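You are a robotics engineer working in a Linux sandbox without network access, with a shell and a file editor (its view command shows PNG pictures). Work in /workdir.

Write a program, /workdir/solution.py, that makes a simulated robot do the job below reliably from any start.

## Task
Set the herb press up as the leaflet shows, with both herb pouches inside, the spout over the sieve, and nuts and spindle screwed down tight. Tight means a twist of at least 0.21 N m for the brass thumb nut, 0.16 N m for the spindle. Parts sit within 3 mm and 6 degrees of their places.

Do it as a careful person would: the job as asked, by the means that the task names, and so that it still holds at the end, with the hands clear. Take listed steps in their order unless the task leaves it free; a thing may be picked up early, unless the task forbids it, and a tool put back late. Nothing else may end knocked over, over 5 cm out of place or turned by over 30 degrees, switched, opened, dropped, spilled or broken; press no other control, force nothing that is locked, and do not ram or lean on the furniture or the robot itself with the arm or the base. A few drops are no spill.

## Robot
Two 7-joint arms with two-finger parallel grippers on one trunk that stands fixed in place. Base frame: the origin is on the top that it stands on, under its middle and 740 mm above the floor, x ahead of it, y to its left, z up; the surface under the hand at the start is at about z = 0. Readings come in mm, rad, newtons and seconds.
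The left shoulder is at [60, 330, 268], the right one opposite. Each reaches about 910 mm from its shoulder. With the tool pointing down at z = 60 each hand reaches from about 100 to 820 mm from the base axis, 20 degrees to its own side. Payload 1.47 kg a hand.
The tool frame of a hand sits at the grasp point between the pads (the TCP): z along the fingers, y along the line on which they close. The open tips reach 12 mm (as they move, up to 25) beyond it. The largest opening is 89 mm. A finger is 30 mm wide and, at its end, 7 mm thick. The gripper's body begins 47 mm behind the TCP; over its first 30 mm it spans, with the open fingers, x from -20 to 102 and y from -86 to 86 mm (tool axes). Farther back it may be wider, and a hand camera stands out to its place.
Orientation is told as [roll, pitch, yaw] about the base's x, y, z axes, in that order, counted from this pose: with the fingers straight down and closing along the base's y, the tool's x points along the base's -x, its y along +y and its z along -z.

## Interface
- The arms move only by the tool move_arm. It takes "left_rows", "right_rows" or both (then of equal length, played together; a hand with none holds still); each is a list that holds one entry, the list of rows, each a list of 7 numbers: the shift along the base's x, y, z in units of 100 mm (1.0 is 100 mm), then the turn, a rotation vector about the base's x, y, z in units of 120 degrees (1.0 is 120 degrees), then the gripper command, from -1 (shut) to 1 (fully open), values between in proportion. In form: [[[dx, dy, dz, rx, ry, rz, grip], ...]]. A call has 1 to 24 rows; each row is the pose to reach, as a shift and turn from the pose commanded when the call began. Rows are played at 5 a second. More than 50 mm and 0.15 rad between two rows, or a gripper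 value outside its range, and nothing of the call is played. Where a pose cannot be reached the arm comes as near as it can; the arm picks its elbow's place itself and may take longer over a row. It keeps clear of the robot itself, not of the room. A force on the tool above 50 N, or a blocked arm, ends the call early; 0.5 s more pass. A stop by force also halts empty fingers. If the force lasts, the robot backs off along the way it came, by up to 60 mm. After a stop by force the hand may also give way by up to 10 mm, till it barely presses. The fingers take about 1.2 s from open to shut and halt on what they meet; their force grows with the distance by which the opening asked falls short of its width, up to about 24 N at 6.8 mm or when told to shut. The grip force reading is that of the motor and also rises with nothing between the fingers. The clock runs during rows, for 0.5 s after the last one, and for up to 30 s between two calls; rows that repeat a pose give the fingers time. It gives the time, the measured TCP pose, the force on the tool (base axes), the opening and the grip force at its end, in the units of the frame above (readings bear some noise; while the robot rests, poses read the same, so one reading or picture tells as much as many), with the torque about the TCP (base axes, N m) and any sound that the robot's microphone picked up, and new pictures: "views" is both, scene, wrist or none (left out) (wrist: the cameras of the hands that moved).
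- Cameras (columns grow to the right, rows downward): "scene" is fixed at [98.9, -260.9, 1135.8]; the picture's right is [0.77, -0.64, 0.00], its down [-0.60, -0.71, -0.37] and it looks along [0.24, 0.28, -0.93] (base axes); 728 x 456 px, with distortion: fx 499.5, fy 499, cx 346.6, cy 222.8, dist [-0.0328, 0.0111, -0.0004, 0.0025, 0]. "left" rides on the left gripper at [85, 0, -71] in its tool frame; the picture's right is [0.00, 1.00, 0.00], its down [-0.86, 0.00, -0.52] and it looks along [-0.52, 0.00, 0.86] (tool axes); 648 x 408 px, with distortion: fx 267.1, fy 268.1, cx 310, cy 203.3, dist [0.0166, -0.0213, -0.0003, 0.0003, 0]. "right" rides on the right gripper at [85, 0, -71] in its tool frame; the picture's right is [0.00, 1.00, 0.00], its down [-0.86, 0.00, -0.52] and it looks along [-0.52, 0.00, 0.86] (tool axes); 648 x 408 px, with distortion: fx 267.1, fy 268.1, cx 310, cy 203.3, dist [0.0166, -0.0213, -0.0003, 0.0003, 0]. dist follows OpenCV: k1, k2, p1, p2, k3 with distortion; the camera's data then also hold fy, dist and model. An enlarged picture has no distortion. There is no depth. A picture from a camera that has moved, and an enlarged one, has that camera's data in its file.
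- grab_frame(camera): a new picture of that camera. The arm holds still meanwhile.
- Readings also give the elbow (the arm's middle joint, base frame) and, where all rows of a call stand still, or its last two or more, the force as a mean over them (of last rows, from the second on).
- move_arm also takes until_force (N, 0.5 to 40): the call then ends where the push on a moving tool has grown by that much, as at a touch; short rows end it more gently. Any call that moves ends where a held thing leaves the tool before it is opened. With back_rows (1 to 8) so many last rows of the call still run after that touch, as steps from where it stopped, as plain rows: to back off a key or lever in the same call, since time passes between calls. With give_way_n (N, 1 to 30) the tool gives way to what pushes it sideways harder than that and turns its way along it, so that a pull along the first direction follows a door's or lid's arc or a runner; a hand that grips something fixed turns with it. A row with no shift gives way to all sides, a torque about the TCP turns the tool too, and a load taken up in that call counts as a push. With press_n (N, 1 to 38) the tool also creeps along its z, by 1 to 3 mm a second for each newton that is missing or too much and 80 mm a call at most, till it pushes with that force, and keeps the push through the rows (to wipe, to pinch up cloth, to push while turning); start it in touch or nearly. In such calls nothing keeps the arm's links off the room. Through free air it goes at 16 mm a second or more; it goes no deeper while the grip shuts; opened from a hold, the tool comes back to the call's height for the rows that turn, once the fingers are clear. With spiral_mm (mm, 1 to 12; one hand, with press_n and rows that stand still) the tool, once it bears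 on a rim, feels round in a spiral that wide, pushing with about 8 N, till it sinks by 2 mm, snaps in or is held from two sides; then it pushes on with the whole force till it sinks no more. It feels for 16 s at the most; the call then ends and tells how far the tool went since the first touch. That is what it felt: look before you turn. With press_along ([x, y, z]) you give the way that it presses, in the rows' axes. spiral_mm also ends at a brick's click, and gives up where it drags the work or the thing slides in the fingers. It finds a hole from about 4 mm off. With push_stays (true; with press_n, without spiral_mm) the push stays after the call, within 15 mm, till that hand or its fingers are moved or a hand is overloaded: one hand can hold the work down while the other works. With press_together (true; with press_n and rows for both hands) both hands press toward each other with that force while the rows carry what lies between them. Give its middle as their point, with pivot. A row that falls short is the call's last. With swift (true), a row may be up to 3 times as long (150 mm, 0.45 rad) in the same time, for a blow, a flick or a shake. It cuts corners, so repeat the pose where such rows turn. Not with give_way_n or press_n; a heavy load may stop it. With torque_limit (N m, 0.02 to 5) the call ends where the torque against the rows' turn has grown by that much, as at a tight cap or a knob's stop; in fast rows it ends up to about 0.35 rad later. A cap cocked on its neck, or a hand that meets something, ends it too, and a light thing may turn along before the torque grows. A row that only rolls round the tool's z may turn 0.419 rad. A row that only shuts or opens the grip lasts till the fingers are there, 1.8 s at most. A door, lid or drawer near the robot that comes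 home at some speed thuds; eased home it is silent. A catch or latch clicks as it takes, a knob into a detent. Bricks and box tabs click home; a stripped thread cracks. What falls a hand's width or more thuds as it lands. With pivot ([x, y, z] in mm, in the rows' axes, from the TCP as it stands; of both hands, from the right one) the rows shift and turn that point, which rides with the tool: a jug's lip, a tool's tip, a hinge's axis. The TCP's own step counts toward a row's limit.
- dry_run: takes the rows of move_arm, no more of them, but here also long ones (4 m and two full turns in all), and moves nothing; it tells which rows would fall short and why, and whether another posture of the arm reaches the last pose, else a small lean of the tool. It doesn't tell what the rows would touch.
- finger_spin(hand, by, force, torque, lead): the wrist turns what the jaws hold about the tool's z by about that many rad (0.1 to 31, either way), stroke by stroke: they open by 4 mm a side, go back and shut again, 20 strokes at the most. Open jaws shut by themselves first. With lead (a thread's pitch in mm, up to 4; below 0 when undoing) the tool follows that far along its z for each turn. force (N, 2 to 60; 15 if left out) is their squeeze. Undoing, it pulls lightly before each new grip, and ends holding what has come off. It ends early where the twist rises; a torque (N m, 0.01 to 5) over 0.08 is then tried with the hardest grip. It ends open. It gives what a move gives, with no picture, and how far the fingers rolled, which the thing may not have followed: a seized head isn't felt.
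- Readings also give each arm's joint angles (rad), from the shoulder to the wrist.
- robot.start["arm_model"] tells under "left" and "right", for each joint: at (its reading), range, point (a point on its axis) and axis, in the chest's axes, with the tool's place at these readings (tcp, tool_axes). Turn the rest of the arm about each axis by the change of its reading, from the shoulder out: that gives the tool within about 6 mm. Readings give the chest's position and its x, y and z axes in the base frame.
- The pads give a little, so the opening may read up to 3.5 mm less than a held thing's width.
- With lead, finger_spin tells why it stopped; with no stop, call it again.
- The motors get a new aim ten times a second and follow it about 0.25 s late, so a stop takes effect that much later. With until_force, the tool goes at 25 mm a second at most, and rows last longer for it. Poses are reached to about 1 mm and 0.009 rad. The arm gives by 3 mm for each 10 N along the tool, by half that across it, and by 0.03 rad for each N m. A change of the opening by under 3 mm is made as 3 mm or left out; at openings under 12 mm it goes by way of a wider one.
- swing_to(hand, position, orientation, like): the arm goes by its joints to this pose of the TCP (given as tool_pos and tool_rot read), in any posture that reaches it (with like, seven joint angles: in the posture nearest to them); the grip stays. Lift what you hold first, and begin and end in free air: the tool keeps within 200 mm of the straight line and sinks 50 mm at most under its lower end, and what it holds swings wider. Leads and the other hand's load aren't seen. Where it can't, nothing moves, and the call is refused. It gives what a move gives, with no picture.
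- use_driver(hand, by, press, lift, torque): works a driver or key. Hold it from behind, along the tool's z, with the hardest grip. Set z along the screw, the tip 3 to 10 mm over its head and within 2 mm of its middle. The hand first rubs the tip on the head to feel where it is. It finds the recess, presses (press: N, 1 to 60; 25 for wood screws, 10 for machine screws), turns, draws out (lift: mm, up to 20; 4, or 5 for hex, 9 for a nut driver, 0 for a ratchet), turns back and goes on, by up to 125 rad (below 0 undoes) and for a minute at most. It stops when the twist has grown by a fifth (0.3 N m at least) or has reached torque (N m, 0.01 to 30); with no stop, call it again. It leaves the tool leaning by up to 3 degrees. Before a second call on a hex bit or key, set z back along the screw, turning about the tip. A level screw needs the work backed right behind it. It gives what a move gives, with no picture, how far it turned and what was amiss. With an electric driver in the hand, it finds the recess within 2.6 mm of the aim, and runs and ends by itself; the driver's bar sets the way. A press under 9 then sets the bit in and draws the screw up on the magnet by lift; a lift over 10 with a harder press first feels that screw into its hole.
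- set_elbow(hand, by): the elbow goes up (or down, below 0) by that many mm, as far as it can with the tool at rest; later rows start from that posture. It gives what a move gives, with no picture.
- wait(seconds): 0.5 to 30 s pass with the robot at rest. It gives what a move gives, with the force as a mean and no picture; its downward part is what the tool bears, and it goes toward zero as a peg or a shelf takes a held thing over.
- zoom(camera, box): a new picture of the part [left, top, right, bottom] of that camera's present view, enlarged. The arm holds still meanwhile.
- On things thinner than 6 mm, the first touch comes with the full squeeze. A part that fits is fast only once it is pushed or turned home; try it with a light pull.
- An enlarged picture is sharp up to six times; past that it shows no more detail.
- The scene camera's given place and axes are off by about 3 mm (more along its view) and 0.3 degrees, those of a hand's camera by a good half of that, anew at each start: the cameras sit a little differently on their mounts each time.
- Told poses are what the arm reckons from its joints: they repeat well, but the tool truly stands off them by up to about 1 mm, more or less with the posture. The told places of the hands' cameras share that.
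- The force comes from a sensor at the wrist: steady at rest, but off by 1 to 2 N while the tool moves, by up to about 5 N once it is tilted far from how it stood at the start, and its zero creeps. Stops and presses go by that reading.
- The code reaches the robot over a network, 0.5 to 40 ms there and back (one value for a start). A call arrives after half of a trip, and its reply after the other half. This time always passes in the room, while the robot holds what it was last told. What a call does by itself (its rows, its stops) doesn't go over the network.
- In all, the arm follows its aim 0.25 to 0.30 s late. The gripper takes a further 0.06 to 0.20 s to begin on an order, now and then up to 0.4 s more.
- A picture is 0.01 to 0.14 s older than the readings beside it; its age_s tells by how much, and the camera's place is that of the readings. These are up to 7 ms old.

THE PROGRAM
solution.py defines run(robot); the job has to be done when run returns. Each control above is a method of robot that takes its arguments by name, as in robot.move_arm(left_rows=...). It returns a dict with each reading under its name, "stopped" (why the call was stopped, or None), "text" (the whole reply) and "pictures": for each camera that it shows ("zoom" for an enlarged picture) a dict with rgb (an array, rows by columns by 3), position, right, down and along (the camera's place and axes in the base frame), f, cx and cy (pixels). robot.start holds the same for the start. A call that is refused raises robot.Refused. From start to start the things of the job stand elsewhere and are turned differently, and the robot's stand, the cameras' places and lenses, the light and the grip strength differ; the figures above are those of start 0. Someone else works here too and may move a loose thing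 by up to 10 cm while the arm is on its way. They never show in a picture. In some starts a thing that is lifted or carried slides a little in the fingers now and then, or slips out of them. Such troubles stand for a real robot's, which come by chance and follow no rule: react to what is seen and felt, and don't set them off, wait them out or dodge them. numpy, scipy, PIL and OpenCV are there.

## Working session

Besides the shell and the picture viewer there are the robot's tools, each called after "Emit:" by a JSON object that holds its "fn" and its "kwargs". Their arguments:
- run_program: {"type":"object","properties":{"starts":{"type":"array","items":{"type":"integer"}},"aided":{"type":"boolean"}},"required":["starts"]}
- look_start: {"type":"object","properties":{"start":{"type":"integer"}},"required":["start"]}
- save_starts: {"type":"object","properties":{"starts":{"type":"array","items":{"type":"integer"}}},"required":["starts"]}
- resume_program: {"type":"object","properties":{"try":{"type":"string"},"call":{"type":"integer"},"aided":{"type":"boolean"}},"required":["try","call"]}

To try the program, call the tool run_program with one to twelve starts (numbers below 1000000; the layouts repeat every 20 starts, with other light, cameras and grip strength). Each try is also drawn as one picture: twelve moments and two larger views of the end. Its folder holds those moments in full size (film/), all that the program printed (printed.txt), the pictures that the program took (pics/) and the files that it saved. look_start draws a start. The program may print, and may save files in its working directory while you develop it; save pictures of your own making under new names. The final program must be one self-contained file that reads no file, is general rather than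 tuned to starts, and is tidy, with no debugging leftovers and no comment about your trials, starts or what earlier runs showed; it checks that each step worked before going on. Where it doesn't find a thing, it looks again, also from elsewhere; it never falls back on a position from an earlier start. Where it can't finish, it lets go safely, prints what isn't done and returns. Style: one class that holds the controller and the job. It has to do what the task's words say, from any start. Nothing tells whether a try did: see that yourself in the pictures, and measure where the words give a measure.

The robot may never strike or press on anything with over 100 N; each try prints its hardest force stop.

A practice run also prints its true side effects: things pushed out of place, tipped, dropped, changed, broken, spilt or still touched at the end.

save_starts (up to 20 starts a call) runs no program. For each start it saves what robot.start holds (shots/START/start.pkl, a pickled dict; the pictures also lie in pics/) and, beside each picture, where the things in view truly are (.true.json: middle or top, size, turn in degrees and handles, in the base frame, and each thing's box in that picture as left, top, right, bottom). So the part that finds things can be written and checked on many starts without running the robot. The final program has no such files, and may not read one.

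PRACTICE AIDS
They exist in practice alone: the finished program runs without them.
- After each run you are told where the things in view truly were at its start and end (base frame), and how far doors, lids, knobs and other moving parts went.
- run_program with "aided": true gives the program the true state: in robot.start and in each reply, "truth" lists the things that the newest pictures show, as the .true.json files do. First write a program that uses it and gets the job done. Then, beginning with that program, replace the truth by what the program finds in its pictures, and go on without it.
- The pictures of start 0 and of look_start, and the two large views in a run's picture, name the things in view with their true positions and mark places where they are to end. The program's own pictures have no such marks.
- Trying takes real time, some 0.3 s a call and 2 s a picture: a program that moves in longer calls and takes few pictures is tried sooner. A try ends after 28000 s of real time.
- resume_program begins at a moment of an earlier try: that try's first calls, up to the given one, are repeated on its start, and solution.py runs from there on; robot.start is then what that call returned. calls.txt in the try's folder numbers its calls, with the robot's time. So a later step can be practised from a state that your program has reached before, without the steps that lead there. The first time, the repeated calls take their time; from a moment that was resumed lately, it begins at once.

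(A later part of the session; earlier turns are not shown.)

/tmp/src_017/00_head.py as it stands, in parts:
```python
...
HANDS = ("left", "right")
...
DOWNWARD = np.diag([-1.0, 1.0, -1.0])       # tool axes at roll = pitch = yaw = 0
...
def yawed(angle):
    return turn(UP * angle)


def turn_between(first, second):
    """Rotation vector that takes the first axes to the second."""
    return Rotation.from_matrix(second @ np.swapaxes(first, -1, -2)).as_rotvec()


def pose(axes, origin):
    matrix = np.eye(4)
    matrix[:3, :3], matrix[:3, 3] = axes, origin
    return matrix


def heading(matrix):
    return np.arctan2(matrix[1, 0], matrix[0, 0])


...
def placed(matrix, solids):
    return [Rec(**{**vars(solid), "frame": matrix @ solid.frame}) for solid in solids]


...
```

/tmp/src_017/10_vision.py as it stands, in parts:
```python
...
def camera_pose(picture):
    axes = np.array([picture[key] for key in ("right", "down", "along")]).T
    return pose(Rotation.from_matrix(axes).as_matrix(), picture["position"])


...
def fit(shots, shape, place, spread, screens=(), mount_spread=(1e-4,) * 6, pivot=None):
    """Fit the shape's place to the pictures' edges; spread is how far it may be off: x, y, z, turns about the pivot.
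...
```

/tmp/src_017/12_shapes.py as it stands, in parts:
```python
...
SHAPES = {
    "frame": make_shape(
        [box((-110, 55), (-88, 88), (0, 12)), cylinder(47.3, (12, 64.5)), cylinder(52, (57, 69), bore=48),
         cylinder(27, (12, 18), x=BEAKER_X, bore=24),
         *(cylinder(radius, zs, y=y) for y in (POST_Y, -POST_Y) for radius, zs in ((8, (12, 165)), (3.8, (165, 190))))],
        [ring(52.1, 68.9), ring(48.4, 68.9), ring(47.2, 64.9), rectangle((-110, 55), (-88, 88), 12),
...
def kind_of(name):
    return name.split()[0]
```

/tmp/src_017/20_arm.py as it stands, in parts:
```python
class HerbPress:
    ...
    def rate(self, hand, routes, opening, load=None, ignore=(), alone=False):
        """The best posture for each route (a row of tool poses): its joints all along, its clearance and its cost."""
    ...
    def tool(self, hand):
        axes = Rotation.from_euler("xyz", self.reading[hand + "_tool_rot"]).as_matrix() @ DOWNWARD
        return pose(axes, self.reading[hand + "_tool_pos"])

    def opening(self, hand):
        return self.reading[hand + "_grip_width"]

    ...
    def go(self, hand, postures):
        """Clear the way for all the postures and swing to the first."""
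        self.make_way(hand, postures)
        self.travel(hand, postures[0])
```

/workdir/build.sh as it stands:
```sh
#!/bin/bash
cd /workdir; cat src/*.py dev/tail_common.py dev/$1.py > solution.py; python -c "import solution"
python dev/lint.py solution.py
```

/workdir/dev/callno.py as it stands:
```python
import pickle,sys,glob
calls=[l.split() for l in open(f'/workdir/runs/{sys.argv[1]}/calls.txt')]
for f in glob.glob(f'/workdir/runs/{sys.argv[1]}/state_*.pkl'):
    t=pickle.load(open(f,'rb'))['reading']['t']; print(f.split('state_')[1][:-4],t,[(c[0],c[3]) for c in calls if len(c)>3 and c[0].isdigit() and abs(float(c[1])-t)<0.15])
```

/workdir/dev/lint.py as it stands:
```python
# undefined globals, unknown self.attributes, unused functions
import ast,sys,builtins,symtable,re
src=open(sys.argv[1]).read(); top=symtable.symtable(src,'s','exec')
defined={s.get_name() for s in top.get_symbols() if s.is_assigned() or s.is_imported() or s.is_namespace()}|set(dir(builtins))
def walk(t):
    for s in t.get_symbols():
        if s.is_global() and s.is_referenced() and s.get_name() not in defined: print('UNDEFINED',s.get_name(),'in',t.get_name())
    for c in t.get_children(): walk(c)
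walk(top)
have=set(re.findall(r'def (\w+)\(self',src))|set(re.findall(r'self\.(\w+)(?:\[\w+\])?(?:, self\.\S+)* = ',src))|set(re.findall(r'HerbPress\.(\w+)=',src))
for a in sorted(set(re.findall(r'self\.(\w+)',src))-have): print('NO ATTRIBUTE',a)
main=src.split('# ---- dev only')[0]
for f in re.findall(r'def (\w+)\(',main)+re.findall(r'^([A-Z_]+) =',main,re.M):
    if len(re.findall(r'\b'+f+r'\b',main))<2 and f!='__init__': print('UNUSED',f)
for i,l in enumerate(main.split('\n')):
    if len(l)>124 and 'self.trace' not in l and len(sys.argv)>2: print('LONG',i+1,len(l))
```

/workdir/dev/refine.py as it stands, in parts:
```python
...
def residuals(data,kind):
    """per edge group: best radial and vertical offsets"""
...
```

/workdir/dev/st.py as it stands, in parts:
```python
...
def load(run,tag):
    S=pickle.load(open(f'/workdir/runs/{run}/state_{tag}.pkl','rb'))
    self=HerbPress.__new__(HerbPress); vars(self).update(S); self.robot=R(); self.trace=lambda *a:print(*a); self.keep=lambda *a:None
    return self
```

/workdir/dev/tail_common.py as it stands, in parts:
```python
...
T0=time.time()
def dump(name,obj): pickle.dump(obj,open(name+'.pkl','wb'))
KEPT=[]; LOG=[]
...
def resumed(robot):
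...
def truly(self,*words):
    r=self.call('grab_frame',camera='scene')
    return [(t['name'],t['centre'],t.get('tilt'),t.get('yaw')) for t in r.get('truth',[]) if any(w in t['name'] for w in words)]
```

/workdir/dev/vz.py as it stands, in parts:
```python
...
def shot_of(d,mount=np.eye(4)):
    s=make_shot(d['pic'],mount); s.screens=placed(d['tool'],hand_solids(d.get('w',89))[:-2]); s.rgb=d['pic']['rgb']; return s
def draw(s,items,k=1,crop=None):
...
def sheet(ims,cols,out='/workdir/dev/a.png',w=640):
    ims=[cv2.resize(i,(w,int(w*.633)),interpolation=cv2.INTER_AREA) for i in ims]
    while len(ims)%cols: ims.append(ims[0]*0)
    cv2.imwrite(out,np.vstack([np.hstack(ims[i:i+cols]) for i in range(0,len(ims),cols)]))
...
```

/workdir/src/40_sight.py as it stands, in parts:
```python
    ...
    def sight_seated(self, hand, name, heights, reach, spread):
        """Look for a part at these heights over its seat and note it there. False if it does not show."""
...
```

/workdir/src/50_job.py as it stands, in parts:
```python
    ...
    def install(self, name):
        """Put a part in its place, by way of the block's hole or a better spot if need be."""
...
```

```bash
cd /workdir; python dev/callno.py 017_start16; cat > dev/t_bias.py <<'EOF'
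def views(self,names,z):
    for hand in HANDS:
        for a in np.arange(0,6.2,np.pi/2):
            routes=[[pose(yawed(a+d)@DOWNWARD,(*self.places['frame'][:2,3],z))] for d in (0,0.2,-0.2)]
            o=self.rate(hand,routes,self.opening(hand),alone=True)
            if not o: continue
            try: self.go(hand,o[0].joints)
            except RuntimeError as e: continue
            self.trace('VIEW',hand,round(a,2),'camera at',(self.tool(hand)@self.lens[hand].seat-self.places['frame'])[:3,3])
            saved=dict(self.places)
            for n in names:
                self.sight_seated(hand,n,[0],2.8,(1.5,1.5,0.4,0.02,0.02,0.05))
    self.trace('TRUTH',truly(self,'pan','disc','sleeve','plunger','frame','press'))
def run(robot):
    self=resumed(robot)
    try:
        views(self,['pan','disc'],215)
        self.install('sleeve')
        views(self,['sleeve'],215)
        for n in ('pouch 1','pouch 2'): self.install(n)
        try: self.install('plunger')
        except RuntimeError as e: self.trace(e)
        views(self,['plunger'],230)
    except Exception as e: print(traceback.format_exc()[-500:])
    dump('kept',KEPT); print('real',round(time.time()-T0))
EOF
./build.sh t_bias
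```

```text
pouch 1 319.1 [('216', 'move_arm'), ('217', 'zoom')]
pan 157.4 [('98', 'move_arm'), ('99', 'zoom')]
plunger 375.7 [('258', 'move_arm'), ('259', 'zoom')]
sieve 96.8 [('60', 'move_arm'), ('61', 'zoom')]
sleeve 233.0 [('150', 'move_arm'), ('151', 'zoom')]
beaker 34.8 [('33', 'swing_to'), ('34', 'zoom')]
disc 203.1 [('129', 'move_arm'), ('130', 'zoom')]
pouch 2 349.4 [('237', 'move_arm'), ('238', 'zoom')]
NO ATTRIBUTE probe
```

Emit:
{"fn": "resume_program", "kwargs": {"try": "017_start16", "call": 151, "aided": true}}

```text
start 16: the program ran to its end; ended at 518 s after 212 calls; force stops 0; side effects: none; picture: runs/018_start16/film.png
truly, at the start (base frame, mm): white beaker middle [196.0, 42.0, 18.0], turned -81.0 degrees; red sieve middle [201.0, 214.0, 11.0], turned 144.0 degrees; drip pan middle [359.0, 393.0, 12.0], turned -173.0 degrees; drain disc middle [231.0, -113.0, 5.0], turned 179.0 degrees; perforated sleeve middle [558.0, 257.0, 31.0], turned -90.0 degrees; herb pouch middle [545.0, 33.0, 10.0], turned 38.0 degrees; herb pouch middle [466.0, 116.0, 10.0], turned -18.0 degrees; white plunger middle [263.0, -232.0, 18.0], turned 176.0 degrees; green crossbar middle [401.0, -361.0, 8.0], turned 80.0 degrees; brass thumb nut middle [486.0, -245.0, 38.0], turned 90.0 degrees; brass thumb nut middle [486.0, -295.0, 38.0], turned 90.0 degrees; spindle middle [505.0, -389.0, 19.0], turned -58.0 degrees; press frame middle [369.0, -60.0, 95.0], turned -90.0 degrees; press leaflet middle [637.0, -330.0, 133.0], turned -90.0 degrees
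truly, at the end (base frame, mm): white beaker middle [317.0, -59.0, 33.0], turned 59.0 degrees; red sieve middle [317.0, -59.0, 52.0], turned -176.0 degrees; drip pan middle [381.0, -61.0, 78.0], turned -90.0 degrees; drain disc middle [397.0, -61.0, 74.0], turned -103.0 degrees; perforated sleeve middle [396.0, -62.0, 101.0], turned -150.0 degrees; herb pouch middle [394.0, -61.0, 109.0], turned 32.0 degrees; herb pouch middle [397.0, -60.0, 89.0], turned -25.0 degrees; white plunger middle [396.0, -63.0, 137.0], turned -164.0 degrees; green crossbar middle [401.0, -361.0, 8.0], turned 80.0 degrees; brass thumb nut middle [486.0, -245.0, 38.0], turned 90.0 degrees; brass thumb nut middle [486.0, -295.0, 38.0], turned 90.0 degrees; spindle middle [505.0, -389.0, 19.0], turned -58.0 degrees; press frame middle [369.0, -60.0, 95.0], turned -90.0 degrees; press leaflet middle [637.0, -330.0, 133.0], turned -90.0 degrees
resumed /workdir/runs/017_start16/state_sleeve.pkl
real 1282
```

```bash
cd /workdir; grep -E "VIEW|seated|frame|TRUTH|down|load" runs/018_start16/log.txt | cut -c1-330
```

```text
242 VIEW left 0.0 camera at [-85.18  -0.84 285.5 ]
242    frame [0.44 0.86 0.49] 0.75
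242    seated pan [-0.24  1.07  0.01] [ 0.    0.14 -0.48] 0.73
242    frame [0.01 0.08 0.5 ] 0.79
242    seated disc [ 0.79 -1.9  -0.07] [-0.15 -0.31 -0.  ] 0.82
245 VIEW left 1.57 camera at [ 16.77 -84.15 284.86]
245    frame [-0.81  0.5  -0.04] 0.74
245    seated pan [-0.76  1.31  0.21] [-0.64 -0.06 -0.69] 0.74
245    frame [ 0.13  0.11 -0.14] 0.72
245    seated disc [ 0.81 -1.79  0.07] [0.68 0.13 0.  ] 0.81
247 VIEW left 3.14 camera at [ 85.5    0.73 285.13]
247    frame [-0.1  -0.58  0.37] 0.77
247    seated pan [-1.    1.16 -0.05] [ 0.13 -0.32 -0.5 ] 0.8
247    frame [-0.17 -0.5   0.38] 0.81
247    seated disc [ 0.86 -1.85 -0.06] [-0.03  0.28 -0.  ] 0.82
250 VIEW left 4.71 camera at [ 16.88  83.92 285.13]
250    frame [ 0.67 -0.57  0.56] 0.7
250    seated pan [-0.8   0.67 -0.19] [ 0.34 -0.22  0.37] 0.77
250    frame [ 0.09 -0.07 -0.  ] 0.71
250    seated disc [ 0.89 -1.81  0.06] [-0.62  0.08  0.  ] 0.84
257 VIEW right 0.0 camera at [-85.03  -0.38 285.5 ]
257    frame [0.27 0.16 0.13] 0.76
257    seated pan [-0.31  1.05 -0.12] [ 0.04 -0.11 -0.44] 0.74
257    frame [-0.09 -0.05  0.24] 0.79
257    seated disc [ 0.79 -1.85  0.01] [ 0.02 -0.18  0.  ] 0.81
265 VIEW right 1.57 camera at [ -0.17 -84.53 285.77]
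265    frame [-0.15  0.23 -0.02] 0.84
265    seated pan [-0.74  1.38 -0.13] [ 0.07 -0.12 -1.36] 0.76
265    frame [-0.01  0.1  -0.12] 0.86
265    seated disc [ 0.91 -2.01  0.08] [0.35 0.08 0.  ] 0.83
268 VIEW right 3.14 camera at [ 82.81 -17.14 285.12]
268    frame [ 0.08 -0.38  0.27] 0.81
268    seated pan [-0.98  0.94 -0.26] [ 0.22 -0.08 -0.55] 0.77
268    frame [0.04 0.04 0.19] 0.83
268    seated disc [ 0.88 -1.67  0.05] [-0.07  0.36  0.  ] 0.82
271 VIEW right 4.71 camera at [-17.5   82.51 284.9 ]
271    frame [0.06 0.23 0.1 ] 0.8
271    seated pan [-0.58  0.68 -0.18] [ 0.04 -0.07 -0.11] 0.71
271    frame [ 0.03  0.08 -0.04] 0.8
271    seated disc [ 0.76 -1.78  0.06] [-0.35 -0.06  0.  ] 0.84
271 TRUTH [('drip pan', [381.0, -61.0, 78.0], 0, -90.0), ('drain disc', [397.0, -62.0, 75.0], 0, -103.0), ('perforated sleeve', [558.0, 257.0, 31.0], 0, -90.0), ('white plunger', [263.0, -232.0, 18.0], 0, 176.0), ('press frame', [369.0, -60.0, 95.0], 0, -90.0), ('press leaflet', [637.0, -330.0, 133.0], 0, -90.0)]
271 take sleeve left 74 19 frame [ 0.15  0.21  0.    2.05 -0.    0.88  2.24] [ 0.86  0.22  0.    1.97 -0.    0.96  1.91]
295    load [ 0.52 -0.33 -0.04] [0.16 0.03 0.  ] 0.78
295    frame [-0.31 -0.07 -0.3 ] 0.71
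299    down [-0.18 -0.1   9.03] [0.  0.5 0.5] 57.6
303    down [1.12 0.   8.83] [-0.1 -0.5  0.4] 57.6
306    down [-0.88  0.    8.43] [ 0.2 -0.5 -0.2] 57.6
310    down [ 0.02 -0.6   9.33] [0.5 0.  0.4] 57.6
314    down [0.22 0.4  5.43] [0.2 0.  0.4] 57.6
317    down [-0.58 -0.8   8.43] [ 0.2 -0.2  0.7] 57.6
322    down [0.72 0.9  4.83] [-0.4 -0.1  0.1] 57.6
324    load [ 0.87  0.15 -0.03] [-0.14  1.22  0.01] 0.8
324    frame [-0.25 -0.02 -0.3 ] 0.69
329    down [-0.63  0.06  8.84] [ 0.  -0.5  0. ] 57.6
332    down [ 1.87 -0.34  9.14] [-0.2 -0.2  0.3] 57.6
336    down [-1.43 -0.24  8.84] [ 0.  -0.3 -0.1] 57.6
339    down [ 0.37 -1.04  8.94] [0.1 0.1 0.2] 57.6
344    down [-0.43  1.76  0.14] [ 0.4 -0.2 -0.1] 57.6
347    frame [ 0.29 -0.16  0.06] 0.73
347    seated sleeve [ 0.06 -1.12  0.03] [-0.2   0.12  0.  ] 0.77
356 VIEW left 0.0 camera at [-84.93  -0.51 285.79]
356    frame [0.05 1.36 0.23] 0.72
356    seated sleeve [-0.79 -1.6  -0.15] [ 0.15 -0.23 -0.  ] 0.81
359 VIEW left 1.57 camera at [-16.06 -83.69 285.03]
359    frame [-0.45 -0.11  0.05] 0.79
359    seated sleeve [-0.34 -2.24  0.01] [0.19 0.   0.  ] 0.81
361 VIEW left 3.14 camera at [ 83.8  -16.63 285.33]
361    frame [-0.61 -0.27  0.5 ] 0.78
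361    seated sleeve [ 0.62 -1.87  0.01] [0.12 0.15 0.  ] 0.77
364 VIEW left 4.71 camera at [ -0.05  85.58 285.26]
364    frame [ 1.09 -1.09  0.3 ] 0.75
364    seated sleeve [ 0.09 -1.51 -0.1 ] [-0.61 -0.15  0.  ] 0.75
372 VIEW right 0.0 camera at [-82.22 -16.51 285.77]
372    frame [0.19 0.17 0.21] 0.79
372    seated sleeve [-0.72 -1.86 -0.01] [-0.11  0.09  0.  ] 0.79
380 VIEW right 1.57 camera at [  0.39 -84.62 285.63]
380    frame [-0.3   0.03 -0.07] 0.84
380    seated sleeve [ 0.01 -2.22 -0.09] [-0.16  0.05  0.  ] 0.78
382 VIEW right 3.14 camera at [ 83.87 -16.42 285.46]
382    frame [-0.01 -0.16  0.45] 0.82
382    seated sleeve [ 0.42 -1.72 -0.11] [-0.35  0.06 -0.  ] 0.79
386 VIEW right 4.71 camera at [-17.03  83.25 285.26]
386    frame [-0.04 -0.02  0.12] 0.79
386    seated sleeve [-0.06 -0.98 -0.15] [-0.02 -0.18 -0.  ] 0.82
386 TRUTH [('drip pan', [381.0, -61.0, 78.0], 0, -90.0), ('drain disc', [397.0, -61.0, 75.0], 0, -103.0), ('perforated sleeve', [396.0, -61.0, 101.0], 0, -150.0), ('white plunger', [263.0, -232.0, 18.0], 0, 176.0), ('press frame', [369.0, -60.0, 95.0], 0, -90.0), ('press leaflet', [637.0, -330.0, 133.0], 0, -90.0)]
386 take pouch 1 right 40 30 frame [ 0.83  0.56  0.    1.61 -0.    0.97 -0.56] [ 0.68 -0.08  0.    2.25  0.    0.97 -0.72]
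406    load [-1.56 -0.52  0.95] [-0.05  0.67  0.  ] 0.57
406    frame [0.75 0.6  0.09] 0.78
412    down [0.25 0.08 0.22] [-0.3 -0.4 -0.4] 45.1
414    frame [-0.12 -0.78  0.1 ] 0.79
414    seated pouch 1 28 28
414 take pouch 2 right 49 35 frame [ 0.64  0.57  0.    1.61 -0.    0.97 -0.4 ] [ 0.68 -0.08  0.    2.25  0.    0.97 -0.37]
436    load [-1.87 -0.07  0.84] [ 0.5   1.03 -0.  ] 0.59
436    frame [-0.9   0.25 -0.4 ] 0.76
442    down [ 0.29 -0.22 -0.07] [-0.3 -0.5 -0.2] 45.1
444    frame [ 0.56  0.33 -0.04] 0.77
444    seated pouch 2 46 46
444 take plunger left 15 35 frame [ 1.22  0.53  0.    1.63 -0.    0.99  2.27] [ 0.86  0.17  0.    1.91 -0.    1.06  2.26]
471    load [ 0.86 -0.36  0.05] [0.21 0.06 0.  ] 0.65
471    frame [ 0.06 -0.66  0.11] 0.76
478    down [-0.14 -0.73  0.46] [ 0.  -0.2  0.2] 22.1
481    frame [-0.4   0.36  0.36] 0.74
481    seated plunger [ 0.51 -2.94  0.  ] [-0.01  0.15  0.  ] 0.75
482    frame [-0.53 -0.07  0.63] 0.73
482    seated plunger [ 0.59 -2.75 -0.02] [ 0.12  0.19 -0.  ] 0.7
484    frame [0.09 0.12 0.3 ] 0.73
484    seated plunger [ 0.32 -2.98 -0.02] [ 0.19  0.31 -0.  ] 0.83
484    frame [-0.17  0.31  0.39] 0.78
484    seated plunger [ 0.83 -2.66  0.78] [0.04 0.13 0.  ] 0.82
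490 VIEW left 0.0 camera at [-83.04 -17.3  301.  ]
490    frame [1.43 0.38 0.4 ] 0.78
490    seated plunger [-0.11 -3.18  0.02] [ 0.33 -0.11  0.  ] 0.69
492 VIEW left 1.57 camera at [ 17.78 -83.83 300.06]
492    frame [-1.41  0.82  0.09] 0.75
492    seated plunger [ 0.39 -3.38  0.05] [ 0.31 -0.04  0.  ] 0.74
495 VIEW left 3.14 camera at [ 83.54 -15.81 300.9 ]
495    frame [-0.18 -0.89  0.47] 0.78
495    seated plunger [ 0.75 -3.21 -0.03] [ 0.08  0.07 -0.  ] 0.73
498 VIEW left 4.71 camera at [  0.14  85.22 300.43]
498    frame [ 0.71 -0.68  0.32] 0.71
498    seated plunger [ 0.54 -3.    0.  ] [-0.11  0.13  0.  ] 0.79
504 VIEW right 0.0 camera at [-83.46 -16.99 300.03]
504    frame [0.55 0.06 0.07] 0.78
504    seated plunger [ 0.41 -3.13  0.01] [-0.08  0.3  -0.  ] 0.77
512 VIEW right 1.57 camera at [  0.31 -84.53 299.83]
512    frame [ 0.27 -0.16 -0.16] 0.86
512    seated plunger [ 0.54 -3.04  0.04] [-0.37  0.13 -0.  ] 0.8
515 VIEW right 3.14 camera at [ 84.83   0.37 300.08]
515    frame [-0.54 -0.02  0.23] 0.81
515    seated plunger [ 0.68 -2.67 -0.01] [-0.1  -0.25 -0.  ] 0.76
518 VIEW right 4.71 camera at [ 17.09  83.5  299.96]
518    frame [-0.07  0.28  0.24] 0.81
518    seated plunger [ 0.45 -2.85  0.03] [0.15 0.25 0.  ] 0.73
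518 TRUTH [('drip pan', [381.0, -61.0, 78.0], 0, -90.0), ('drain disc', [397.0, -61.0, 74.0], 0, -103.0), ('perforated sleeve', [396.0, -62.0, 101.0], 0, -150.0), ('white plunger', [396.0, -63.0, 137.0], 0, -164.0), ('press frame', [369.0, -60.0, 95.0], 0, -90.0), ('press leaflet', [637.0, -330.0, 133.0], 0, -90.0)]
```

```bash
cd /workdir; grep -E "mount|calibrated" runs/017_start{0,16,3,19,10,17}/log.txt | cut -c1-150; cat > dev/an19.py <<'EOF'
exec(open('/workdir/dev/vz.py').read())
for run in sys.argv[1:]:
    K=pickle.load(open(f'/workdir/runs/{run}/kept.pkl','rb'))
    for i,d in enumerate(K[:60]):
        for n,P in d['items']:
            if n in('sleeve','disc','plunger','beaker','sieve'):
                L=np.linalg.inv(d['tool'])@P
                print(run,i,d['hand'],n,'held' if d['held'] else '    ',L[:3,3],'world',P[:3,3],'tool',d['tool'][:3,3],'tool tilt',turn_between(np.eye(3),d['tool'][:3,:3]@DOWNWARD)*57.3,d['w'])
EOF
python dev/an19.py 017_start0
```

```text
runs/017_start0/log.txt:22 calibrated left [396.04 -61.14   0.02] [-0.09 -0.04 -0.14] [0.88 0.84 0.82]
runs/017_start0/log.txt:22 mount [ 0.42 -0.63  2.63] [0.26 0.06 0.04]
runs/017_start0/log.txt:38 calibrated right [396.02 -60.1   -0.  ] [-0.03 -0.    0.11] [0.86 0.83 0.88]
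runs/017_start0/log.txt:38 mount [-0.67  1.36  2.11] [ 0.24 -0.03 -0.09]
runs/017_start16/log.txt:20 calibrated left [395.31 -60.94  -0.04] [-0.23  0.1  -0.09] [0.79 0.61 0.8 ]
runs/017_start16/log.txt:20 mount [ 1.62  0.8  -1.45] [-0.13 -0.05 -0.03]
runs/017_start16/log.txt:35 calibrated right [395.76 -60.78  -0.03] [-0.17  0.06  0.15] [0.82 0.81 0.85]
runs/017_start16/log.txt:35 mount [-1.49  1.09 -1.39] [ 0.05  0.02 -0.09]
runs/017_start3/log.txt:22 calibrated left [397.12 239.95   0.06] [ 0.02 -0.14  0.03] [0.83 0.83 0.9 ]
runs/017_start3/log.txt:22 mount [0.9  1.11 0.44] [0.28 0.02 0.02]
runs/017_start3/log.txt:38 calibrated right [396.79 240.42   0.04] [ 0.09 -0.09  0.1 ] [0.89 0.84 0.86]
runs/017_start3/log.txt:38 mount [ 0.16 -1.9   1.52] [0.05 0.02 0.03]
runs/017_start19/log.txt:24 calibrated left [ 345.81 -109.57    0.04] [ 0.17 -0.08 -0.33] [0.87 0.83 0.81]
runs/017_start19/log.txt:24 mount [ 0.87 -0.57  0.17] [ 0.04 -0.04 -0.04]
runs/017_start19/log.txt:38 calibrated right [ 346.56 -110.01    0.04] [ 0.04 -0.1  -0.12] [0.87 0.81 0.86]
runs/017_start19/log.txt:38 mount [-0.6   0.06 -0.26] [0.17 0.01 0.01]
runs/017_start19/log.txt:606   call move_arm stopped in row 6 (left hand): the torque grew by the amount asked; the commanded pose is now the measured
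runs/017_start10/log.txt:22 calibrated left [345.38  -9.34  -0.07] [0.05 0.14 0.24] [0.84 0.84 0.89]
runs/017_start10/log.txt:22 mount [ 0.52  0.3  -1.54] [ 0.2  -0.03 -0.01]
runs/017_start10/log.txt:36 calibrated right [345.28  -9.99  -0.06] [-0.06  0.12 -0.11] [0.86 0.82 0.87]
runs/017_start10/log.txt:36 mount [ 1.33 -1.75  3.97] [0.06 0.05 0.06]
runs/017_start17/log.txt:24 calibrated left [ 345.12 -110.3    -0.04] [-0.05  0.07 -0.15] [0.86 0.81 0.81]
runs/017_start17/log.txt:24 mount [-0.73 -0.73  0.89] [0.15 0.11 0.01]
runs/017_start17/log.txt:38 calibrated right [ 345.52 -108.88   -0.02] [0.11 0.03 0.19] [0.86 0.8  0.86]
runs/017_start17/log.txt:38 mount [1.05 1.   1.67] [0.01 0.   0.03]
017_start0 14 right beaker      [ 56.85  -1.53 111.29] world [112.03 158.82  -0.36] tool [112.69 155.   124.55] tool tilt [ 30.04 -17.2  117.11] 60.1
017_start0 15 right beaker      [17.83 -0.77 41.12] world [112.18 158.7   -0.51] tool [113.65 154.75  44.12] tool tilt [ 30.06 -17.24 117.07] 60.1
017_start0 16 right beaker held [17.85 -0.47 41.08] world [229.44 109.7   79.47] tool [231.89 106.46 124.08] tool tilt [ 33.47 -14.06 131.29] 43.2
017_start0 16 right beaker held [17.87 -0.48 41.05] world [229.47 109.67  79.48] tool [231.89 106.46 124.08] tool tilt [ 33.47 -14.06 131.29] 43.2
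017_start0 17 right beaker      [  0.09  -1.24 120.85] world [230.61 109.64  -0.43] tool [230.64 110.58 120.43] tool tilt [  0.13  -0.25 -25.3 ] 60.5
017_start0 18 right beaker      [ 0.16  0.17 40.61] world [230.71 109.37  -0.6 ] tool [230.61 109.11  40.02] tool tilt [  0.1   -0.24 -25.33] 60.5
017_start0 21 right beaker      [  0.42  -0.19 120.26] world [230.46 108.98  -0.46] tool [230.87 109.3  119.81] tool tilt [ -0.13  -0.05 -19.93] 60.5
017_start0 22 right beaker      [-0.15 -0.11 40.24] world [230.55 108.76  -0.57] tool [230.44 109.02  39.67] tool tilt [ -0.13  -0.02 -19.92] 60.5
017_start0 23 right beaker held [ 0.03 -0.49 40.16] world [301.23 -61.24  42.31] tool [301.27 -60.77  82.47] tool tilt [ 0.03  0.02 -0.01] 43.2
017_start0 23 right beaker held [ 0.04 -0.49 40.14] world [301.22 -61.24  42.33] tool [301.27 -60.77  82.47] tool tilt [ 0.03  0.02 -0.01] 43.2
017_start0 24 right beaker      [-0.08 -0.67 88.33] world [316.88 -60.76  14.67] tool [316.8  -60.12 103.  ] tool tilt [ 0.02 -0.   -0.03] 54.4
017_start0 25 right sieve      [ 52.56  -1.07 105.48] world [225.28 249.06  -0.2 ] tool [226.55 244.71 117.57] tool tilt [ 29.86 -17.26 117.03] 62.3
017_start0 26 right sieve      [14.81 -0.54 35.4 ] world [225.09 249.51  -0.56] tool [226.63 245.8   37.6 ] tool tilt [ 29.89 -17.24 117.02] 62.3
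017_start0 27 right sieve held [14.61 -0.53 35.89] world [229.03 130.37  78.25] tool [231.92 126.89 116.74] tool tilt [ 33.89 -13.8  131.6 ] 46.4
017_start0 27 right sieve held [14.66 -0.53 35.84] world [229.08 130.32  78.27] tool [231.92 126.89 116.74] tool tilt [ 33.89 -13.8  131.6 ] 46.4
017_start0 28 right sieve      [  0.14   0.79 114.16] world [230.43 129.04  -0.24] tool [230.68 130.17 113.92] tool tilt [  0.24   0.26 175.05] 62.6
017_start0 29 right sieve      [-0.13 -1.32 33.76] world [230.33 129.04  -0.41] tool [230.45 127.82  33.35] tool tilt [  0.27   0.28 175.07] 62.6
017_start0 30 right sieve held [-0.44 -0.52 34.16] world [301.23 -60.75  73.77] tool [301.67 -61.22 107.93] tool tilt [  -0.03   -0.14 -180.01] 46.8
017_start0 30 right sieve held [-0.47 -0.52 34.18] world [301.19 -60.75  73.75] tool [301.67 -61.22 107.93] tool tilt [  -0.03   -0.14 -180.01] 46.8
017_start0 31 right sieve      [ 0.5  -0.26 87.53] world [317.38 -61.68  41.23] tool [316.84 -61.87 128.76] tool tilt [   0.04   -0.07 -180.  ] 58.0
017_start0 46 left disc      [  2.61   0.85 106.76] world [537.35 317.65  -0.12] tool [536.89 315.1  106.65] tool tilt [ -0.05  -0.09 -80.03] 64.8
017_start0 47 left disc      [ 0.96 -0.07 27.59] world [537.4  317.41  -0.46] tool [537.62 316.52  27.13] tool tilt [ -0.04  -0.09 -80.02] 64.8
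017_start0 48 left disc held [ 0.71 -0.85 27.69] world [395.06 -61.31  98.36] tool [395.48 -62.35 126.05] tool tilt [  -0.08    0.06 -119.87] 48.2
017_start0 48 left disc held [ 0.63 -0.85 27.78] world [395.02 -61.38  98.28] tool [395.48 -62.35 126.05] tool tilt [  -0.08    0.06 -119.87] 48.2
017_start0 49 left disc      [ 0.74 -0.29 79.42] world [396.67 -62.52  69.37] tool [396.66 -63.27 148.79] tool tilt [  -0.1     0.02 -119.89] 52.6
017_start0 50 left sleeve      [  3.46   0.87 139.49] world [606.73 116.56   0.14] tool [604.94 113.58 139.63] tool tilt [   0.04   -0.19 -100.15] 74.5
017_start0 51 left sleeve      [ 1.68 -0.53 60.54] world [606.57 116.82  -0.42] tool [606.66 115.18  60.13] tool tilt [   0.04   -0.19 -100.14] 74.5
017_start0 52 left sleeve held [ 1.73 -0.97 60.75] world [395.21 -60.51 101.68] tool [395.4  -62.51 162.42] tool tilt [  -0.2     0.14 -119.9 ] 56.9
017_start0 52 left sleeve held [ 1.72 -0.96 60.75] world [395.21 -60.52 101.67] tool [395.4  -62.51 162.42] tool tilt [  -0.2     0.14 -119.9 ] 56.9
017_start0 53 left sleeve held [ 1.4  -0.97 60.73] world [395.97 -60.67 100.61] tool [395.95 -62.08 161.35] tool tilt [  -0.01   -0.38 -119.89] 56.9
017_start0 53 left sleeve held [ 1.8  -0.97 66.12] world [396.18 -60.36  95.22] tool [395.95 -62.08 161.35] tool tilt [  -0.01   -0.38 -119.89] 56.9
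017_start0 54 left sleeve      [  2.75  -0.77 119.1 ] world [397.6  -62.41  69.79] tool [397.14 -63.87 188.91] tool tilt [  -0.5    -0.59 -119.95] 67.7
```

```bash
cd /workdir; cat > dev/an20.py <<'EOF'
exec(open('/workdir/dev/vz.py').read())
for run in sys.argv[1:]:
    K=pickle.load(open(f'/workdir/runs/{run}/kept.pkl','rb')); first=True
    for f in sorted(glob.glob(f'/workdir/runs/{run}/state_*.pkl')):
        S=pickle.load(open(f,'rb')); r=S['reading']
        if first: print(run,[(h,S['lens'][h].seat[:3,3],np.round(S['lens'][h].seat[:3,2],4).tolist()) for h in HANDS]); first=False
        for d in K:
            if abs(d['t']-r['t'])<0.05:
                h=d['hand']; T=pose(Rotation.from_euler("xyz", r[h+"_tool_rot"]).as_matrix()@DOWNWARD,r[h+'_tool_pos'])
                E=np.linalg.inv(T)@d['tool']; C=np.linalg.inv(T)@camera_pose(d['pic'])
                print('  ',f.split('state_')[1],h,'shot.tool in tool',E[:3,3],turn_between(np.eye(3),E[:3,:3])*57.3,'camera',C[:3,3],np.round(C[:3,2],4).tolist())
EOF
python dev/an20.py 017_start0 017_start16 017_start3; cat runs/017_start0/pics/000_left.json; python -c "
import pickle; s=pickle.load(open('/workdir/shots/0/start.pkl','rb')); print({k:v for k,v in s['pictures']['left'].items() if k!='rgb'}); print(s['left_tool_pos'],s['left_tool_rot']); print(s['text'][:1500])"
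```

```text
017_start0 [('left', array([ 85.8,  -0.7, -70.3]), [-0.5169, -0.0018, 0.8561]), ('right', array([ 85.1,  -0.4, -70.3]), [-0.5169, -0.001, 0.856])]
   beaker.pkl right shot.tool in tool [0.33 0.63 0.02] [-0.04  0.05 -0.04] camera [ 85.37   0.12 -70.34] [-0.5162, 0.0, 0.8564]
   disc.pkl right shot.tool in tool [-0.12  0.31  0.09] [-0.06 -0.05  0.08] camera [ 85.04  -0.05 -70.13] [-0.5177, -0.0008, 0.8556]
   pan.pkl right shot.tool in tool [0.03 0.97 0.04] [-0.05 -0.09  0.02] camera [ 85.24   0.55 -70.13] [-0.5182, -0.0005, 0.8553]
   plunger.pkl left shot.tool in tool [-1.51  0.64  0.13] [ 0.05 -0.06  0.01] camera [ 84.36   0.02 -70.09] [-0.5177, -0.0027, 0.8555]
   pouch 1.pkl left shot.tool in tool [-1.75  0.7  -0.09] [ 0.01 -0.03  0.08] camera [ 84.09   0.14 -70.34] [-0.5174, -0.0028, 0.8558]
   pouch 2.pkl left shot.tool in tool [-1.54  0.14 -0.48] [-0.02 -0.02  0.05] camera [ 84.28  -0.51 -70.76] [-0.5171, -0.002, 0.8559]
   sieve.pkl right shot.tool in tool [-0.    0.08  0.3 ] [-0.02 -0.    0.03] camera [ 85.1  -0.3 -70. ] [-0.5169, -0.001, 0.856]
   sleeve.pkl left shot.tool in tool [-1.65  0.68 -0.39] [-0.06 -0.06 -0.04] camera [ 84.22  -0.15 -70.6 ] [-0.5178, -0.0006, 0.8555]
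017_start16 [('left', array([ 85.34,  -0.39, -70.53]), [-0.518, -0.001, 0.8554]), ('right', array([ 84.74,  -0.17, -70.23]), [-0.5182, -0.0002, 0.8553])]
   beaker.pkl right shot.tool in tool [0.65 0.22 0.18] [-0.05  0.1  -0.04] camera [ 85.27  -0.08 -70.2 ] [-0.5167, 0.0009, 0.8561]
   disc.pkl left shot.tool in tool [-0.82 -0.02  0.28] [-0.06  0.07 -0.01] camera [ 84.44  -0.49 -70.34] [-0.517, 0.0, 0.856]
   pan.pkl right shot.tool in tool [ 0.09 -0.01  0.04] [-0.05  0.05  0.01] camera [ 84.76  -0.23 -70.27] [-0.5174, 0.0004, 0.8557]
   plunger.pkl left shot.tool in tool [-0.96  0.41  0.13] [-0.05  0.04 -0.06] camera [ 84.33  -0.13 -70.46] [-0.5174, 0.0004, 0.8557]
   pouch 1.pkl left shot.tool in tool [-1.1   0.42  0.02] [-0.08  0.04 -0.02] camera [ 84.19  -0.09 -70.58] [-0.5174, 0.0004, 0.8558]
   pouch 2.pkl left shot.tool in tool [-0.98  0.68  0.24] [-0.1   0.06  0.  ] camera [ 84.29   0.17 -70.37] [-0.5172, 0.0005, 0.8559]
   sieve.pkl right shot.tool in tool [ 0.33 -0.13  0.03] [-0.01  0.08  0.06] camera [ 84.97  -0.22 -70.32] [-0.517, -0.0007, 0.856]
   sleeve.pkl left shot.tool in tool [-0.74  0.47  0.2 ] [-0.12  0.07 -0.05] camera [ 84.52  -0.13 -70.43] [-0.517, 0.0012, 0.856]
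017_start3 [('left', array([ 84.2 ,  -0.41, -70.4 ]), [-0.5181, 0.0014, 0.8553]), ('right', array([ 84.7,   0.2, -70.4]), [-0.5177, 0.0009, 0.8556])]
   beaker.pkl right shot.tool in tool [ 0.53 -0.37  0.51] [ 0.13  0.01 -0.05] camera [ 85.23  -0.08 -69.9 ] [-0.5176, -0.0006, 0.8556]
   crossbar.pkl left shot.tool in tool [0.88 1.05 0.01] [0.04 0.13 0.02] camera [ 84.92   0.72 -70.57] [-0.5162, 0.0006, 0.8565]
   disc.pkl left shot.tool in tool [ 1.11 -0.29 -0.15] [ 0.08  0.05 -0.04] camera [ 85.24  -0.66 -70.63] [-0.5173, 0.0005, 0.8558]
   nut 1.pkl left shot.tool in tool [0.67 0.93 0.28] [-0.04  0.17  0.07] camera [ 84.66   0.58 -70.37] [-0.5156, 0.0014, 0.8568]
   nut 2.pkl right shot.tool in tool [0.65 0.   0.29] [-0.07  0.13 -0.04] camera [ 85.2    0.06 -70.3 ] [-0.5158, 0.0023, 0.8567]
   pan.pkl left shot.tool in tool [ 0.02  0.46 -0.2 ] [-0.06  0.05  0.03] camera [ 84.16   0.03 -70.67] [-0.5174, 0.0019, 0.8557]
   plunger.pkl left shot.tool in tool [ 1.48 -0.37 -0.03] [0.13 0.01 0.04] camera [ 85.67  -0.56 -70.44] [-0.518, -0.0009, 0.8554]
   pouch 1.pkl left shot.tool in tool [ 1.39 -0.05 -0.03] [ 0.2  -0.    0.09] camera [ 85.59  -0.08 -70.43] [-0.5181, -0.0025, 0.8553]
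   pouch 2.pkl left shot.tool in tool [ 1.17 -0.36 -0.02] [0.09 0.   0.08] camera [ 85.37  -0.54 -70.42] [-0.5181, -0.0007, 0.8553]
   sieve.pkl right shot.tool in tool [0.19 0.09 0.21] [-0.03  0.01 -0.02] camera [ 84.87   0.22 -70.21] [-0.5175, 0.0016, 0.8557]
   sleeve.pkl left shot.tool in tool [ 1.19 -0.19  0.02] [ 0.21  0.07 -0.05] camera [ 85.31  -0.42 -70.48] [-0.5171, -0.0012, 0.8559]
   spindle.pkl left shot.tool in tool [ 1.53 -0.11 -0.3 ] [0.14 0.05 0.05] camera [ 85.67  -0.29 -70.77] [-0.5173, -0.0011, 0.8558]
   tighten nut 1.pkl left shot.tool in tool [ 0.19  0.19 -0.42] [ 0.    0.03 -0.05] camera [ 84.35  -0.3  -70.86] [-0.5176, 0.0018, 0.8556]
   tighten nut 2.pkl left shot.tool in tool [ 0.34  0.13 -0.17] [0.02 0.02 0.04] camera [ 84.52  -0.19 -70.59] [-0.5179, 0.0007, 0.8555]
   tighten spindle.pkl left shot.tool in tool [ 0.34  0.38 -0.24] [0.02 0.05 0.01] camera [ 84.48   0.01 -70.72] [-0.5174, 0.0009, 0.8558]
{"position": [247.5, 205.6, 438.0], "right": [0.0018, 1.0, -0.0011], "down": [0.8561, -0.0009, 0.5169], "along": [0.5169, -0.0018, -0.8561], "f": 267.1, "cx": 310.0, "cy": 203.3, "fy": 268.1, "dist": [0.0166, -0.0213, -0.0003, 0.0003, 0], "model": "radial", "age_s": 0.02}{'position': array([247.5, 205.6, 438. ]), 'right': array([ 0.0018,  1.    , -0.0011]), 'down': array([ 0.8561, -0.0009,  0.5169]), 'along': array([ 0.5169, -0.0018, -0.8561]), 'f': 267.1, 'cx': 310.0, 'cy': 203.3, 'fy': 268.1, 'dist': array([ 0.0166, -0.0213, -0.0003,  0.0003,  0.    ]), 'model': 'radial', 'age_s': 0.02}
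[333.3, 206.3, 367.7] [0.0, 0.0, 0.0]
t: 0.0
left_tool_pos: [333.3, 206.3, 367.7]
left_tool_rot: [0.0, 0.0, 0.0]
left_ft_force: [0.0, 0.0, 0.0]
left_moment: [0.0, 0.0, 0.0]
left_grip_width: 88.9
left_finger_force: 0.1
left_joint angles: [0.77, -0.613, -0.23, 2.169, -0.133, 1.571, -2.562]
left_elbow: [-23.2, 427.2, 536.9]
right_tool_pos: [447.2, -118.8, 277.3]
right_tool_rot: [0.0, 0.0, 0.0]
right_ft_force: [0.0, 0.0, 0.0]
right_moment: [0.0, 0.0, 0.0]
right_grip_width: 88.9
right_finger_force: 0.1
right_joint angles: [0.646, -0.124, -0.138, 2.033, -0.019, 1.23, -2.628]
right_elbow: [76.1, -327.0, 564.9]
chest position: [-0.1, 0.1, 268.1]
chest axes: [[1.0, 0.0, 0.0], [0.0, 1.0, 0.0], [0.0, 0.0, 1.0]]
```

```bash
cd /workdir; cat > dev/an20.py <<'EOF'
exec(open('/workdir/dev/vz.py').read())
SEAT=pose(np.array([[0,1,0],[-0.8557,0,-0.5175],[-0.5175,0,0.8557]]).T,(84.9,0,-70.4)); SEAT[:3,:3]=Rotation.from_matrix(SEAT[:3,:3]).as_matrix()
for run in sys.argv[1:]:
    K=pickle.load(open(f'/workdir/runs/{run}/kept.pkl','rb')); first=True; rows=[]
    for f in sorted(glob.glob(f'/workdir/runs/{run}/state_*.pkl')):
        S=pickle.load(open(f,'rb')); r=S['reading']
        if first:
            for h in HANDS:
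                E=S['lens'][h].seat@np.linalg.inv(SEAT); rows.append((h,0,'start',DOWNWARD@E[:3,3],DOWNWARD@turn_between(np.eye(3),E[:3,:3])*57.3,0))
            first=False
        for d in K:
            if abs(d['t']-r['t'])<0.05:
                h=d['hand']; T=pose(Rotation.from_euler("xyz", r[h+"_tool_rot"]).as_matrix()@DOWNWARD,r[h+'_tool_pos'])
                C=camera_pose(d['pic'])@np.linalg.inv(SEAT)
                rows.append((h,r['t'],f.split('state_')[1][:-4],(C-T)[:3,3],turn_between(T[:3,:3],C[:3,:3])*57.3,round(r[h+'_tool_rot'][2]*57.3)))
    print(run)
    for row in sorted(rows,key=lambda r:r[:2]): print('  ',*row)
EOF
python dev/an20.py 017_start0 017_start3 017_start19; python - <<'EOF'
exec(open('/workdir/dev/vz.py').read())
A=[]
for s in range(20):
    S=pickle.load(open(f'/workdir/shots/{s}/start.pkl','rb'))
    for h in HANDS:
        T=pose(Rotation.from_euler("xyz", S[h+"_tool_rot"]).as_matrix()@DOWNWARD,S[h+'_tool_pos']); C=np.linalg.inv(T)@camera_pose(S['pictures'][h]); A.append([*C[:3,3],*C[:3,2]*100,*np.array(S[h+'_tool_rot'])*100])
A=np.array(A); print(A.mean(0),A.std(0))
EOF
```

```text
017_start0
   left 0 start [-0.95 -0.93 -0.16] [-0.06  0.04 -0.1 ] 0
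   left 357.8 sleeve [-0.57 -0.49  0.23] [-0.01  0.01 -0.06] -120
   left 417.1 pouch 1 [-0.59 -0.58 -0.06] [ 0.04  0.06 -0.18] -120
   left 472.7 pouch 2 [-0.88 -0.44  0.33] [ 0.03  0.04 -0.15] -100
   left 502.1 plunger [-0.53 -0.35 -0.28] [ 0.04  0.11 -0.11] -120
   right 0 start [-0.25 -0.53 -0.16] [-0.03  0.04 -0.06] 0
   right 38.1 beaker [-0.   -0.58 -0.18] [-0.09  0.   -0.02] 100
   right 145.1 sieve [-0.25 -0.45 -0.46] [-0.01  0.04 -0.09] 0
   right 209.6 pan [ 0.28 -0.45 -0.2 ] [-0.02  0.05 -0.08] -180
   right 323.5 disc [-0.22  0.12 -0.25] [-0.01 -0.03 -0.14] -90
017_start3
   left 0 start [ 0.75 -0.25  0.06] [ 0.06 -0.04  0.06] 0
   left 144.3 pan [0.73 0.21 0.26] [0.11 0.01 0.03] 0
   left 232.5 disc [ 0.54 -0.36  0.21] [-0.01 -0.03  0.1 ] 90
   left 290.3 sleeve [ 0.6  -0.16  0.04] [ 0.06 -0.14  0.12] 120
   left 337.6 pouch 1 [ 0.58 -0.4   0.1 ] [ 0.11 -0.11 -0.03] 120
   left 362.9 pouch 2 [ 0.74 -0.06  0.09] [ 0.05 -0.01 -0.02] 120
   left 390.5 plunger [ 0.9  -0.32  0.1 ] [ 0.07 -0.05  0.03] 120
   left 450.0 crossbar [ 0.81 -0.01  0.05] [ 0.08 -0.03  0.05] -100
   left 493.6 nut 1 [ 0.68 -0.08 -0.22] [ 0.13 -0.1  -0.01] -90
   left 530.0 tighten nut 1 [ 0.55 -0.1   0.48] [ 0.05 -0.01  0.12] -5
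   left 700.1 tighten nut 2 [0.42 0.   0.23] [ 0.04 -0.02  0.02] 17
   left 819.2 spindle [ 0.78 -0.38  0.35] [ 0.05 -0.07  0.02] 129
   left 907.4 tighten spindle [0.4  0.16 0.31] [0.03 0.01 0.05] 4
   right 0 start [0.22 0.3  0.02] [ 0.05 -0.01  0.02] 0
   right 37.9 beaker [ 0.23 -0.24 -0.49] [ 0.05 -0.07  0.07] 120
   right 100.6 sieve [ 0.03  0.39 -0.19] [0.08 0.   0.04] 0
   right 652.7 nut 2 [ 0.33  0.41 -0.27] [ 0.1  -0.13  0.06] -95
017_start19
   left 0 start [-0.42 -1.05  0.28] [ 0.05  0.01 -0.1 ] 0
   left 92.8 sieve [-0.36 -0.46  0.12] [ 0.15  0.01 -0.16] 0
   left 632.1 nut 2 [ 0.2  -0.14 -0.24] [ 0.15 -0.05 -0.02] -168
   right 0 start [ 0.13 -0.08 -0.36] [ 0.15 -0.03 -0.14] 0
   right 37.8 beaker [ 0.34 -0.38 -0.12] [ 0.07 -0.07 -0.2 ] 99
   right 128.8 pan [ 0.51  0.07 -0.45] [ 0.09 -0.06 -0.1 ] 180
   right 159.5 disc [ 0.14  0.21 -0.62] [ 0.19 -0.04 -0.06] -91
   right 193.0 sleeve [ 0.23  0.2  -0.3 ] [ 0.07 -0.07 -0.18] -120
   right 224.0 pouch 1 [ 0.14  0.29 -0.36] [ 0.17 -0.06 -0.08] -120
   right 255.4 pouch 2 [ 0.28  0.13 -0.48] [ 0.12 -0.   -0.07] -120
   right 323.8 plunger [ 0.42 -0.09 -0.17] [ 0.12  0.02 -0.12] 120
   right 395.9 crossbar [ 0.25  0.26 -0.2 ] [ 0.15 -0.06 -0.12] -120
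   right 478.9 nut 1 [ 0.01  0.22 -0.15] [ 0.1  -0.08 -0.1 ] -90
   right 515.4 tighten nut 1 [ 0.2  -0.01 -0.4 ] [ 0.07 -0.01 -0.12] 47
   right 677.8 tighten nut 2 [ 0.29 -0.13 -0.06] [ 0.06 -0.06 -0.1 ] 65
   right 797.2 spindle [ 0.12  0.07 -0.24] [ 0.08 -0.01 -0.15] -132
   right 979.5 tighten spindle [ 0.28 -0.52 -0.25] [ 0.07  0.04 -0.1 ] 58
[ 85.03  -0.02 -70.41 -51.72  -0.02  85.58  -0.01   0.01   0.05] [0.32 0.4  0.25 0.1  0.08 0.06 0.1  0.09 0.12]
```

```bash
cd /workdir; cat > dev/an21.py <<'EOF'
exec(open('/workdir/dev/refine.py').read().split("if __name__")[0])
K=pickle.load(open('/workdir/runs/018_start16/kept.pkl','rb'))
for kind in ('pan','disc','sleeve','plunger'):
    rows=[]
    for d in K:
        it=dict(d['items'])
        if kind in it and 'frame' in it and not d['held']:
            allp=dict(d['places']); allp.update(it)
            rows.append((d,it['frame'],np.linalg.inv(it['frame'])@it[kind],[x for m,Q in allp.items() if m!=kind for x in placed(Q,SHAPES[kind_of(m)].solids)]))
    rows=rows[-8:]; mean=np.mean([r[2][:3,3] for r in rows],0); print(kind,len(rows),mean,'frame z',np.mean([r[1][2,3] for r in rows]))
    data=[(shot_of(d,d['mount']),F@pose(yawed(heading(L)),mean),scr) for d,F,L,scr in rows]
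    residuals(data,kind)
    free=[np.linalg.inv(r[1])@fit([s],SHAPES[kind],P,(2,2,3,.002,.002,.001),scr) for (s,P,scr),r in zip(data,rows)]
    print(np.array([f[:3,3]-mean for f in free]).T)
    if kind=='sleeve':
        sheet([draw(s,[(SHAPES[kind],P,scr)],3,True) for s,P,scr in data[:4]],2,w=900)
EOF
python dev/an21.py
```

```text
pan 8 [ 0.64 -1.06 65.71] frame z 0.23161903621480093
pan edge 0 centre [-0.  0. 24.] r 45.9: dr,dz,dx,dy [ 0.23 -0.83 -0.01 -0.01] found 0.97 rms 0.25
pan edge 1 centre [-0.  0. 24.] r 43.3: dr,dz,dx,dy [ 0.18 -0.89 -0.06 -0.06] found 0.94 rms 0.19
pan edge 2 centre [-0.   0.   0.5] r 46.0: dr,dz,dx,dy [ 0.15  0.75 -0.08  0.08] found 0.96 rms 0.26
pan edge 3 centre [-0.   0.   9.3] r 2.9: dr,dz,dx,dy [ 0.07 -1.31  0.16 -0.3 ] found 1.0 rms 0.45
pan edge 4 centre [76.44  0.    4.15] r 4.0: dr,dz,dx,dy [ 0.23 -0.19 -0.15  0.03] found 0.93 rms 0.82
pan edge 5 centre [28.15 16.25  8.2 ] r 2.9: dr,dz,dx,dy [ 0.12 -0.27 -0.04 -0.13] found 1.0 rms 0.49
pan edge 6 centre [ 0.  32.5  8.2] r 2.9: dr,dz,dx,dy [ 0.12 -0.31  0.09 -0.18] found 1.0 rms 0.46
pan edge 7 centre [-28.15  16.25   8.2 ] r 2.9: dr,dz,dx,dy [ 0.16 -0.56  0.17  0.12] found 1.0 rms 0.61
pan edge 8 centre [-28.15 -16.25   8.2 ] r 2.9: dr,dz,dx,dy [-0.06  0.18 -0.14  0.03] found 1.0 rms 0.41
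pan edge 9 centre [ -0.  -32.5   8.2] r 2.9: dr,dz,dx,dy [0.08 0.04 0.01 0.05] found 1.0 rms 0.58
pan edge 10 centre [ 28.15 -16.25   8.2 ] r 2.9: dr,dz,dx,dy [ 0.15 -0.33 -0.13 -0.03] found 1.0 rms 0.63
[[-0.38  0.09  0.44  0.13 -0.3   0.01  0.27 -0.02]
 [-0.   -0.54  0.01  0.43 -0.02 -0.32  0.03  0.26]
 [ 0.13  0.78  0.18 -0.05 -0.12 -0.09 -0.26 -0.18]]
disc 8 [ 0.82 -1.86 69.23] frame z 0.12688187348811567
disc edge 0 centre [-0.   0.   8.8] r 24.4: dr,dz,dx,dy [ 0.08 -0.21 -0.01 -0.01] found 0.96 rms 0.19
disc edge 1 centre [0. 0. 1.] r 24.5: dr,dz,dx,dy [-0.03 -0.36  0.    0.01] found 1.0 rms 0.21
disc edge 2 centre [-0.   0.   8.9] r 3.6: dr,dz,dx,dy [ 0.03 -0.1   0.   -0.01] found 0.99 rms 0.4
[[ 0.    0.01  0.04  0.06 -0.11  0.01  0.16 -0.05]
 [-0.01 -0.05  0.02  0.17 -0.02 -0.31  0.06  0.14]
 [-0.16  0.42 -0.08  0.4   0.11  0.37  0.27  0.32]]
sleeve 8 [-0.14 -1.77 70.23] frame z 0.22542896707906412
sleeve edge 0 centre [-0.  0. 62.] r 29.0: dr,dz,dx,dy [ 0.22 -0.94 -0.04  0.12] found 0.83 rms 0.29
sleeve edge 1 centre [ 0.  0. 62.] r 25.9: dr,dz,dx,dy [ 0.08 -1.02 -0.    0.13] found 0.99 rms 0.32
sleeve edge 2 centre [-0.   0.   0.2] r 29.0: dr,dz,dx,dy [ 0.   -0.44 -0.1  -0.14] found 0.99 rms 0.86
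[[-0.54 -0.23  0.51  0.   -0.47  0.05  0.45 -0.14]
 [ 0.11 -0.43  0.07  0.43  0.01 -0.3   0.25  0.62]
 [-0.37  0.03 -0.49 -0.33  0.02 -0.13 -0.24 -0.15]]
plunger 8 [  0.38  -3.11 118.61] frame z 0.20601182192582687
plunger edge 0 centre [-0.   0.   7.5] r 25.0: dr,dz,dx,dy [ 0.05 -0.23  0.04  0.02] found 1.0 rms 0.24
plunger edge 1 centre [-0.   0.   0.8] r 25.0: dr,dz,dx,dy [ 0.05  1.31  0.04 -0.01] found 0.93 rms 0.7
plunger edge 2 centre [-0. -0. 36.] r 10.3: dr,dz,dx,dy [-0.12 -0.08  0.07 -0.  ] found 0.87 rms 0.65
[[-0.44  0.1  -0.    0.1   0.04  0.04 -0.37 -0.16]
 [-0.12 -0.58  0.11  0.24 -0.05 -0.24  0.25 -0.18]
 [ 0.45  0.78 -0.43  0.33 -0.1   0.23 -0.92 -0.25]]
```

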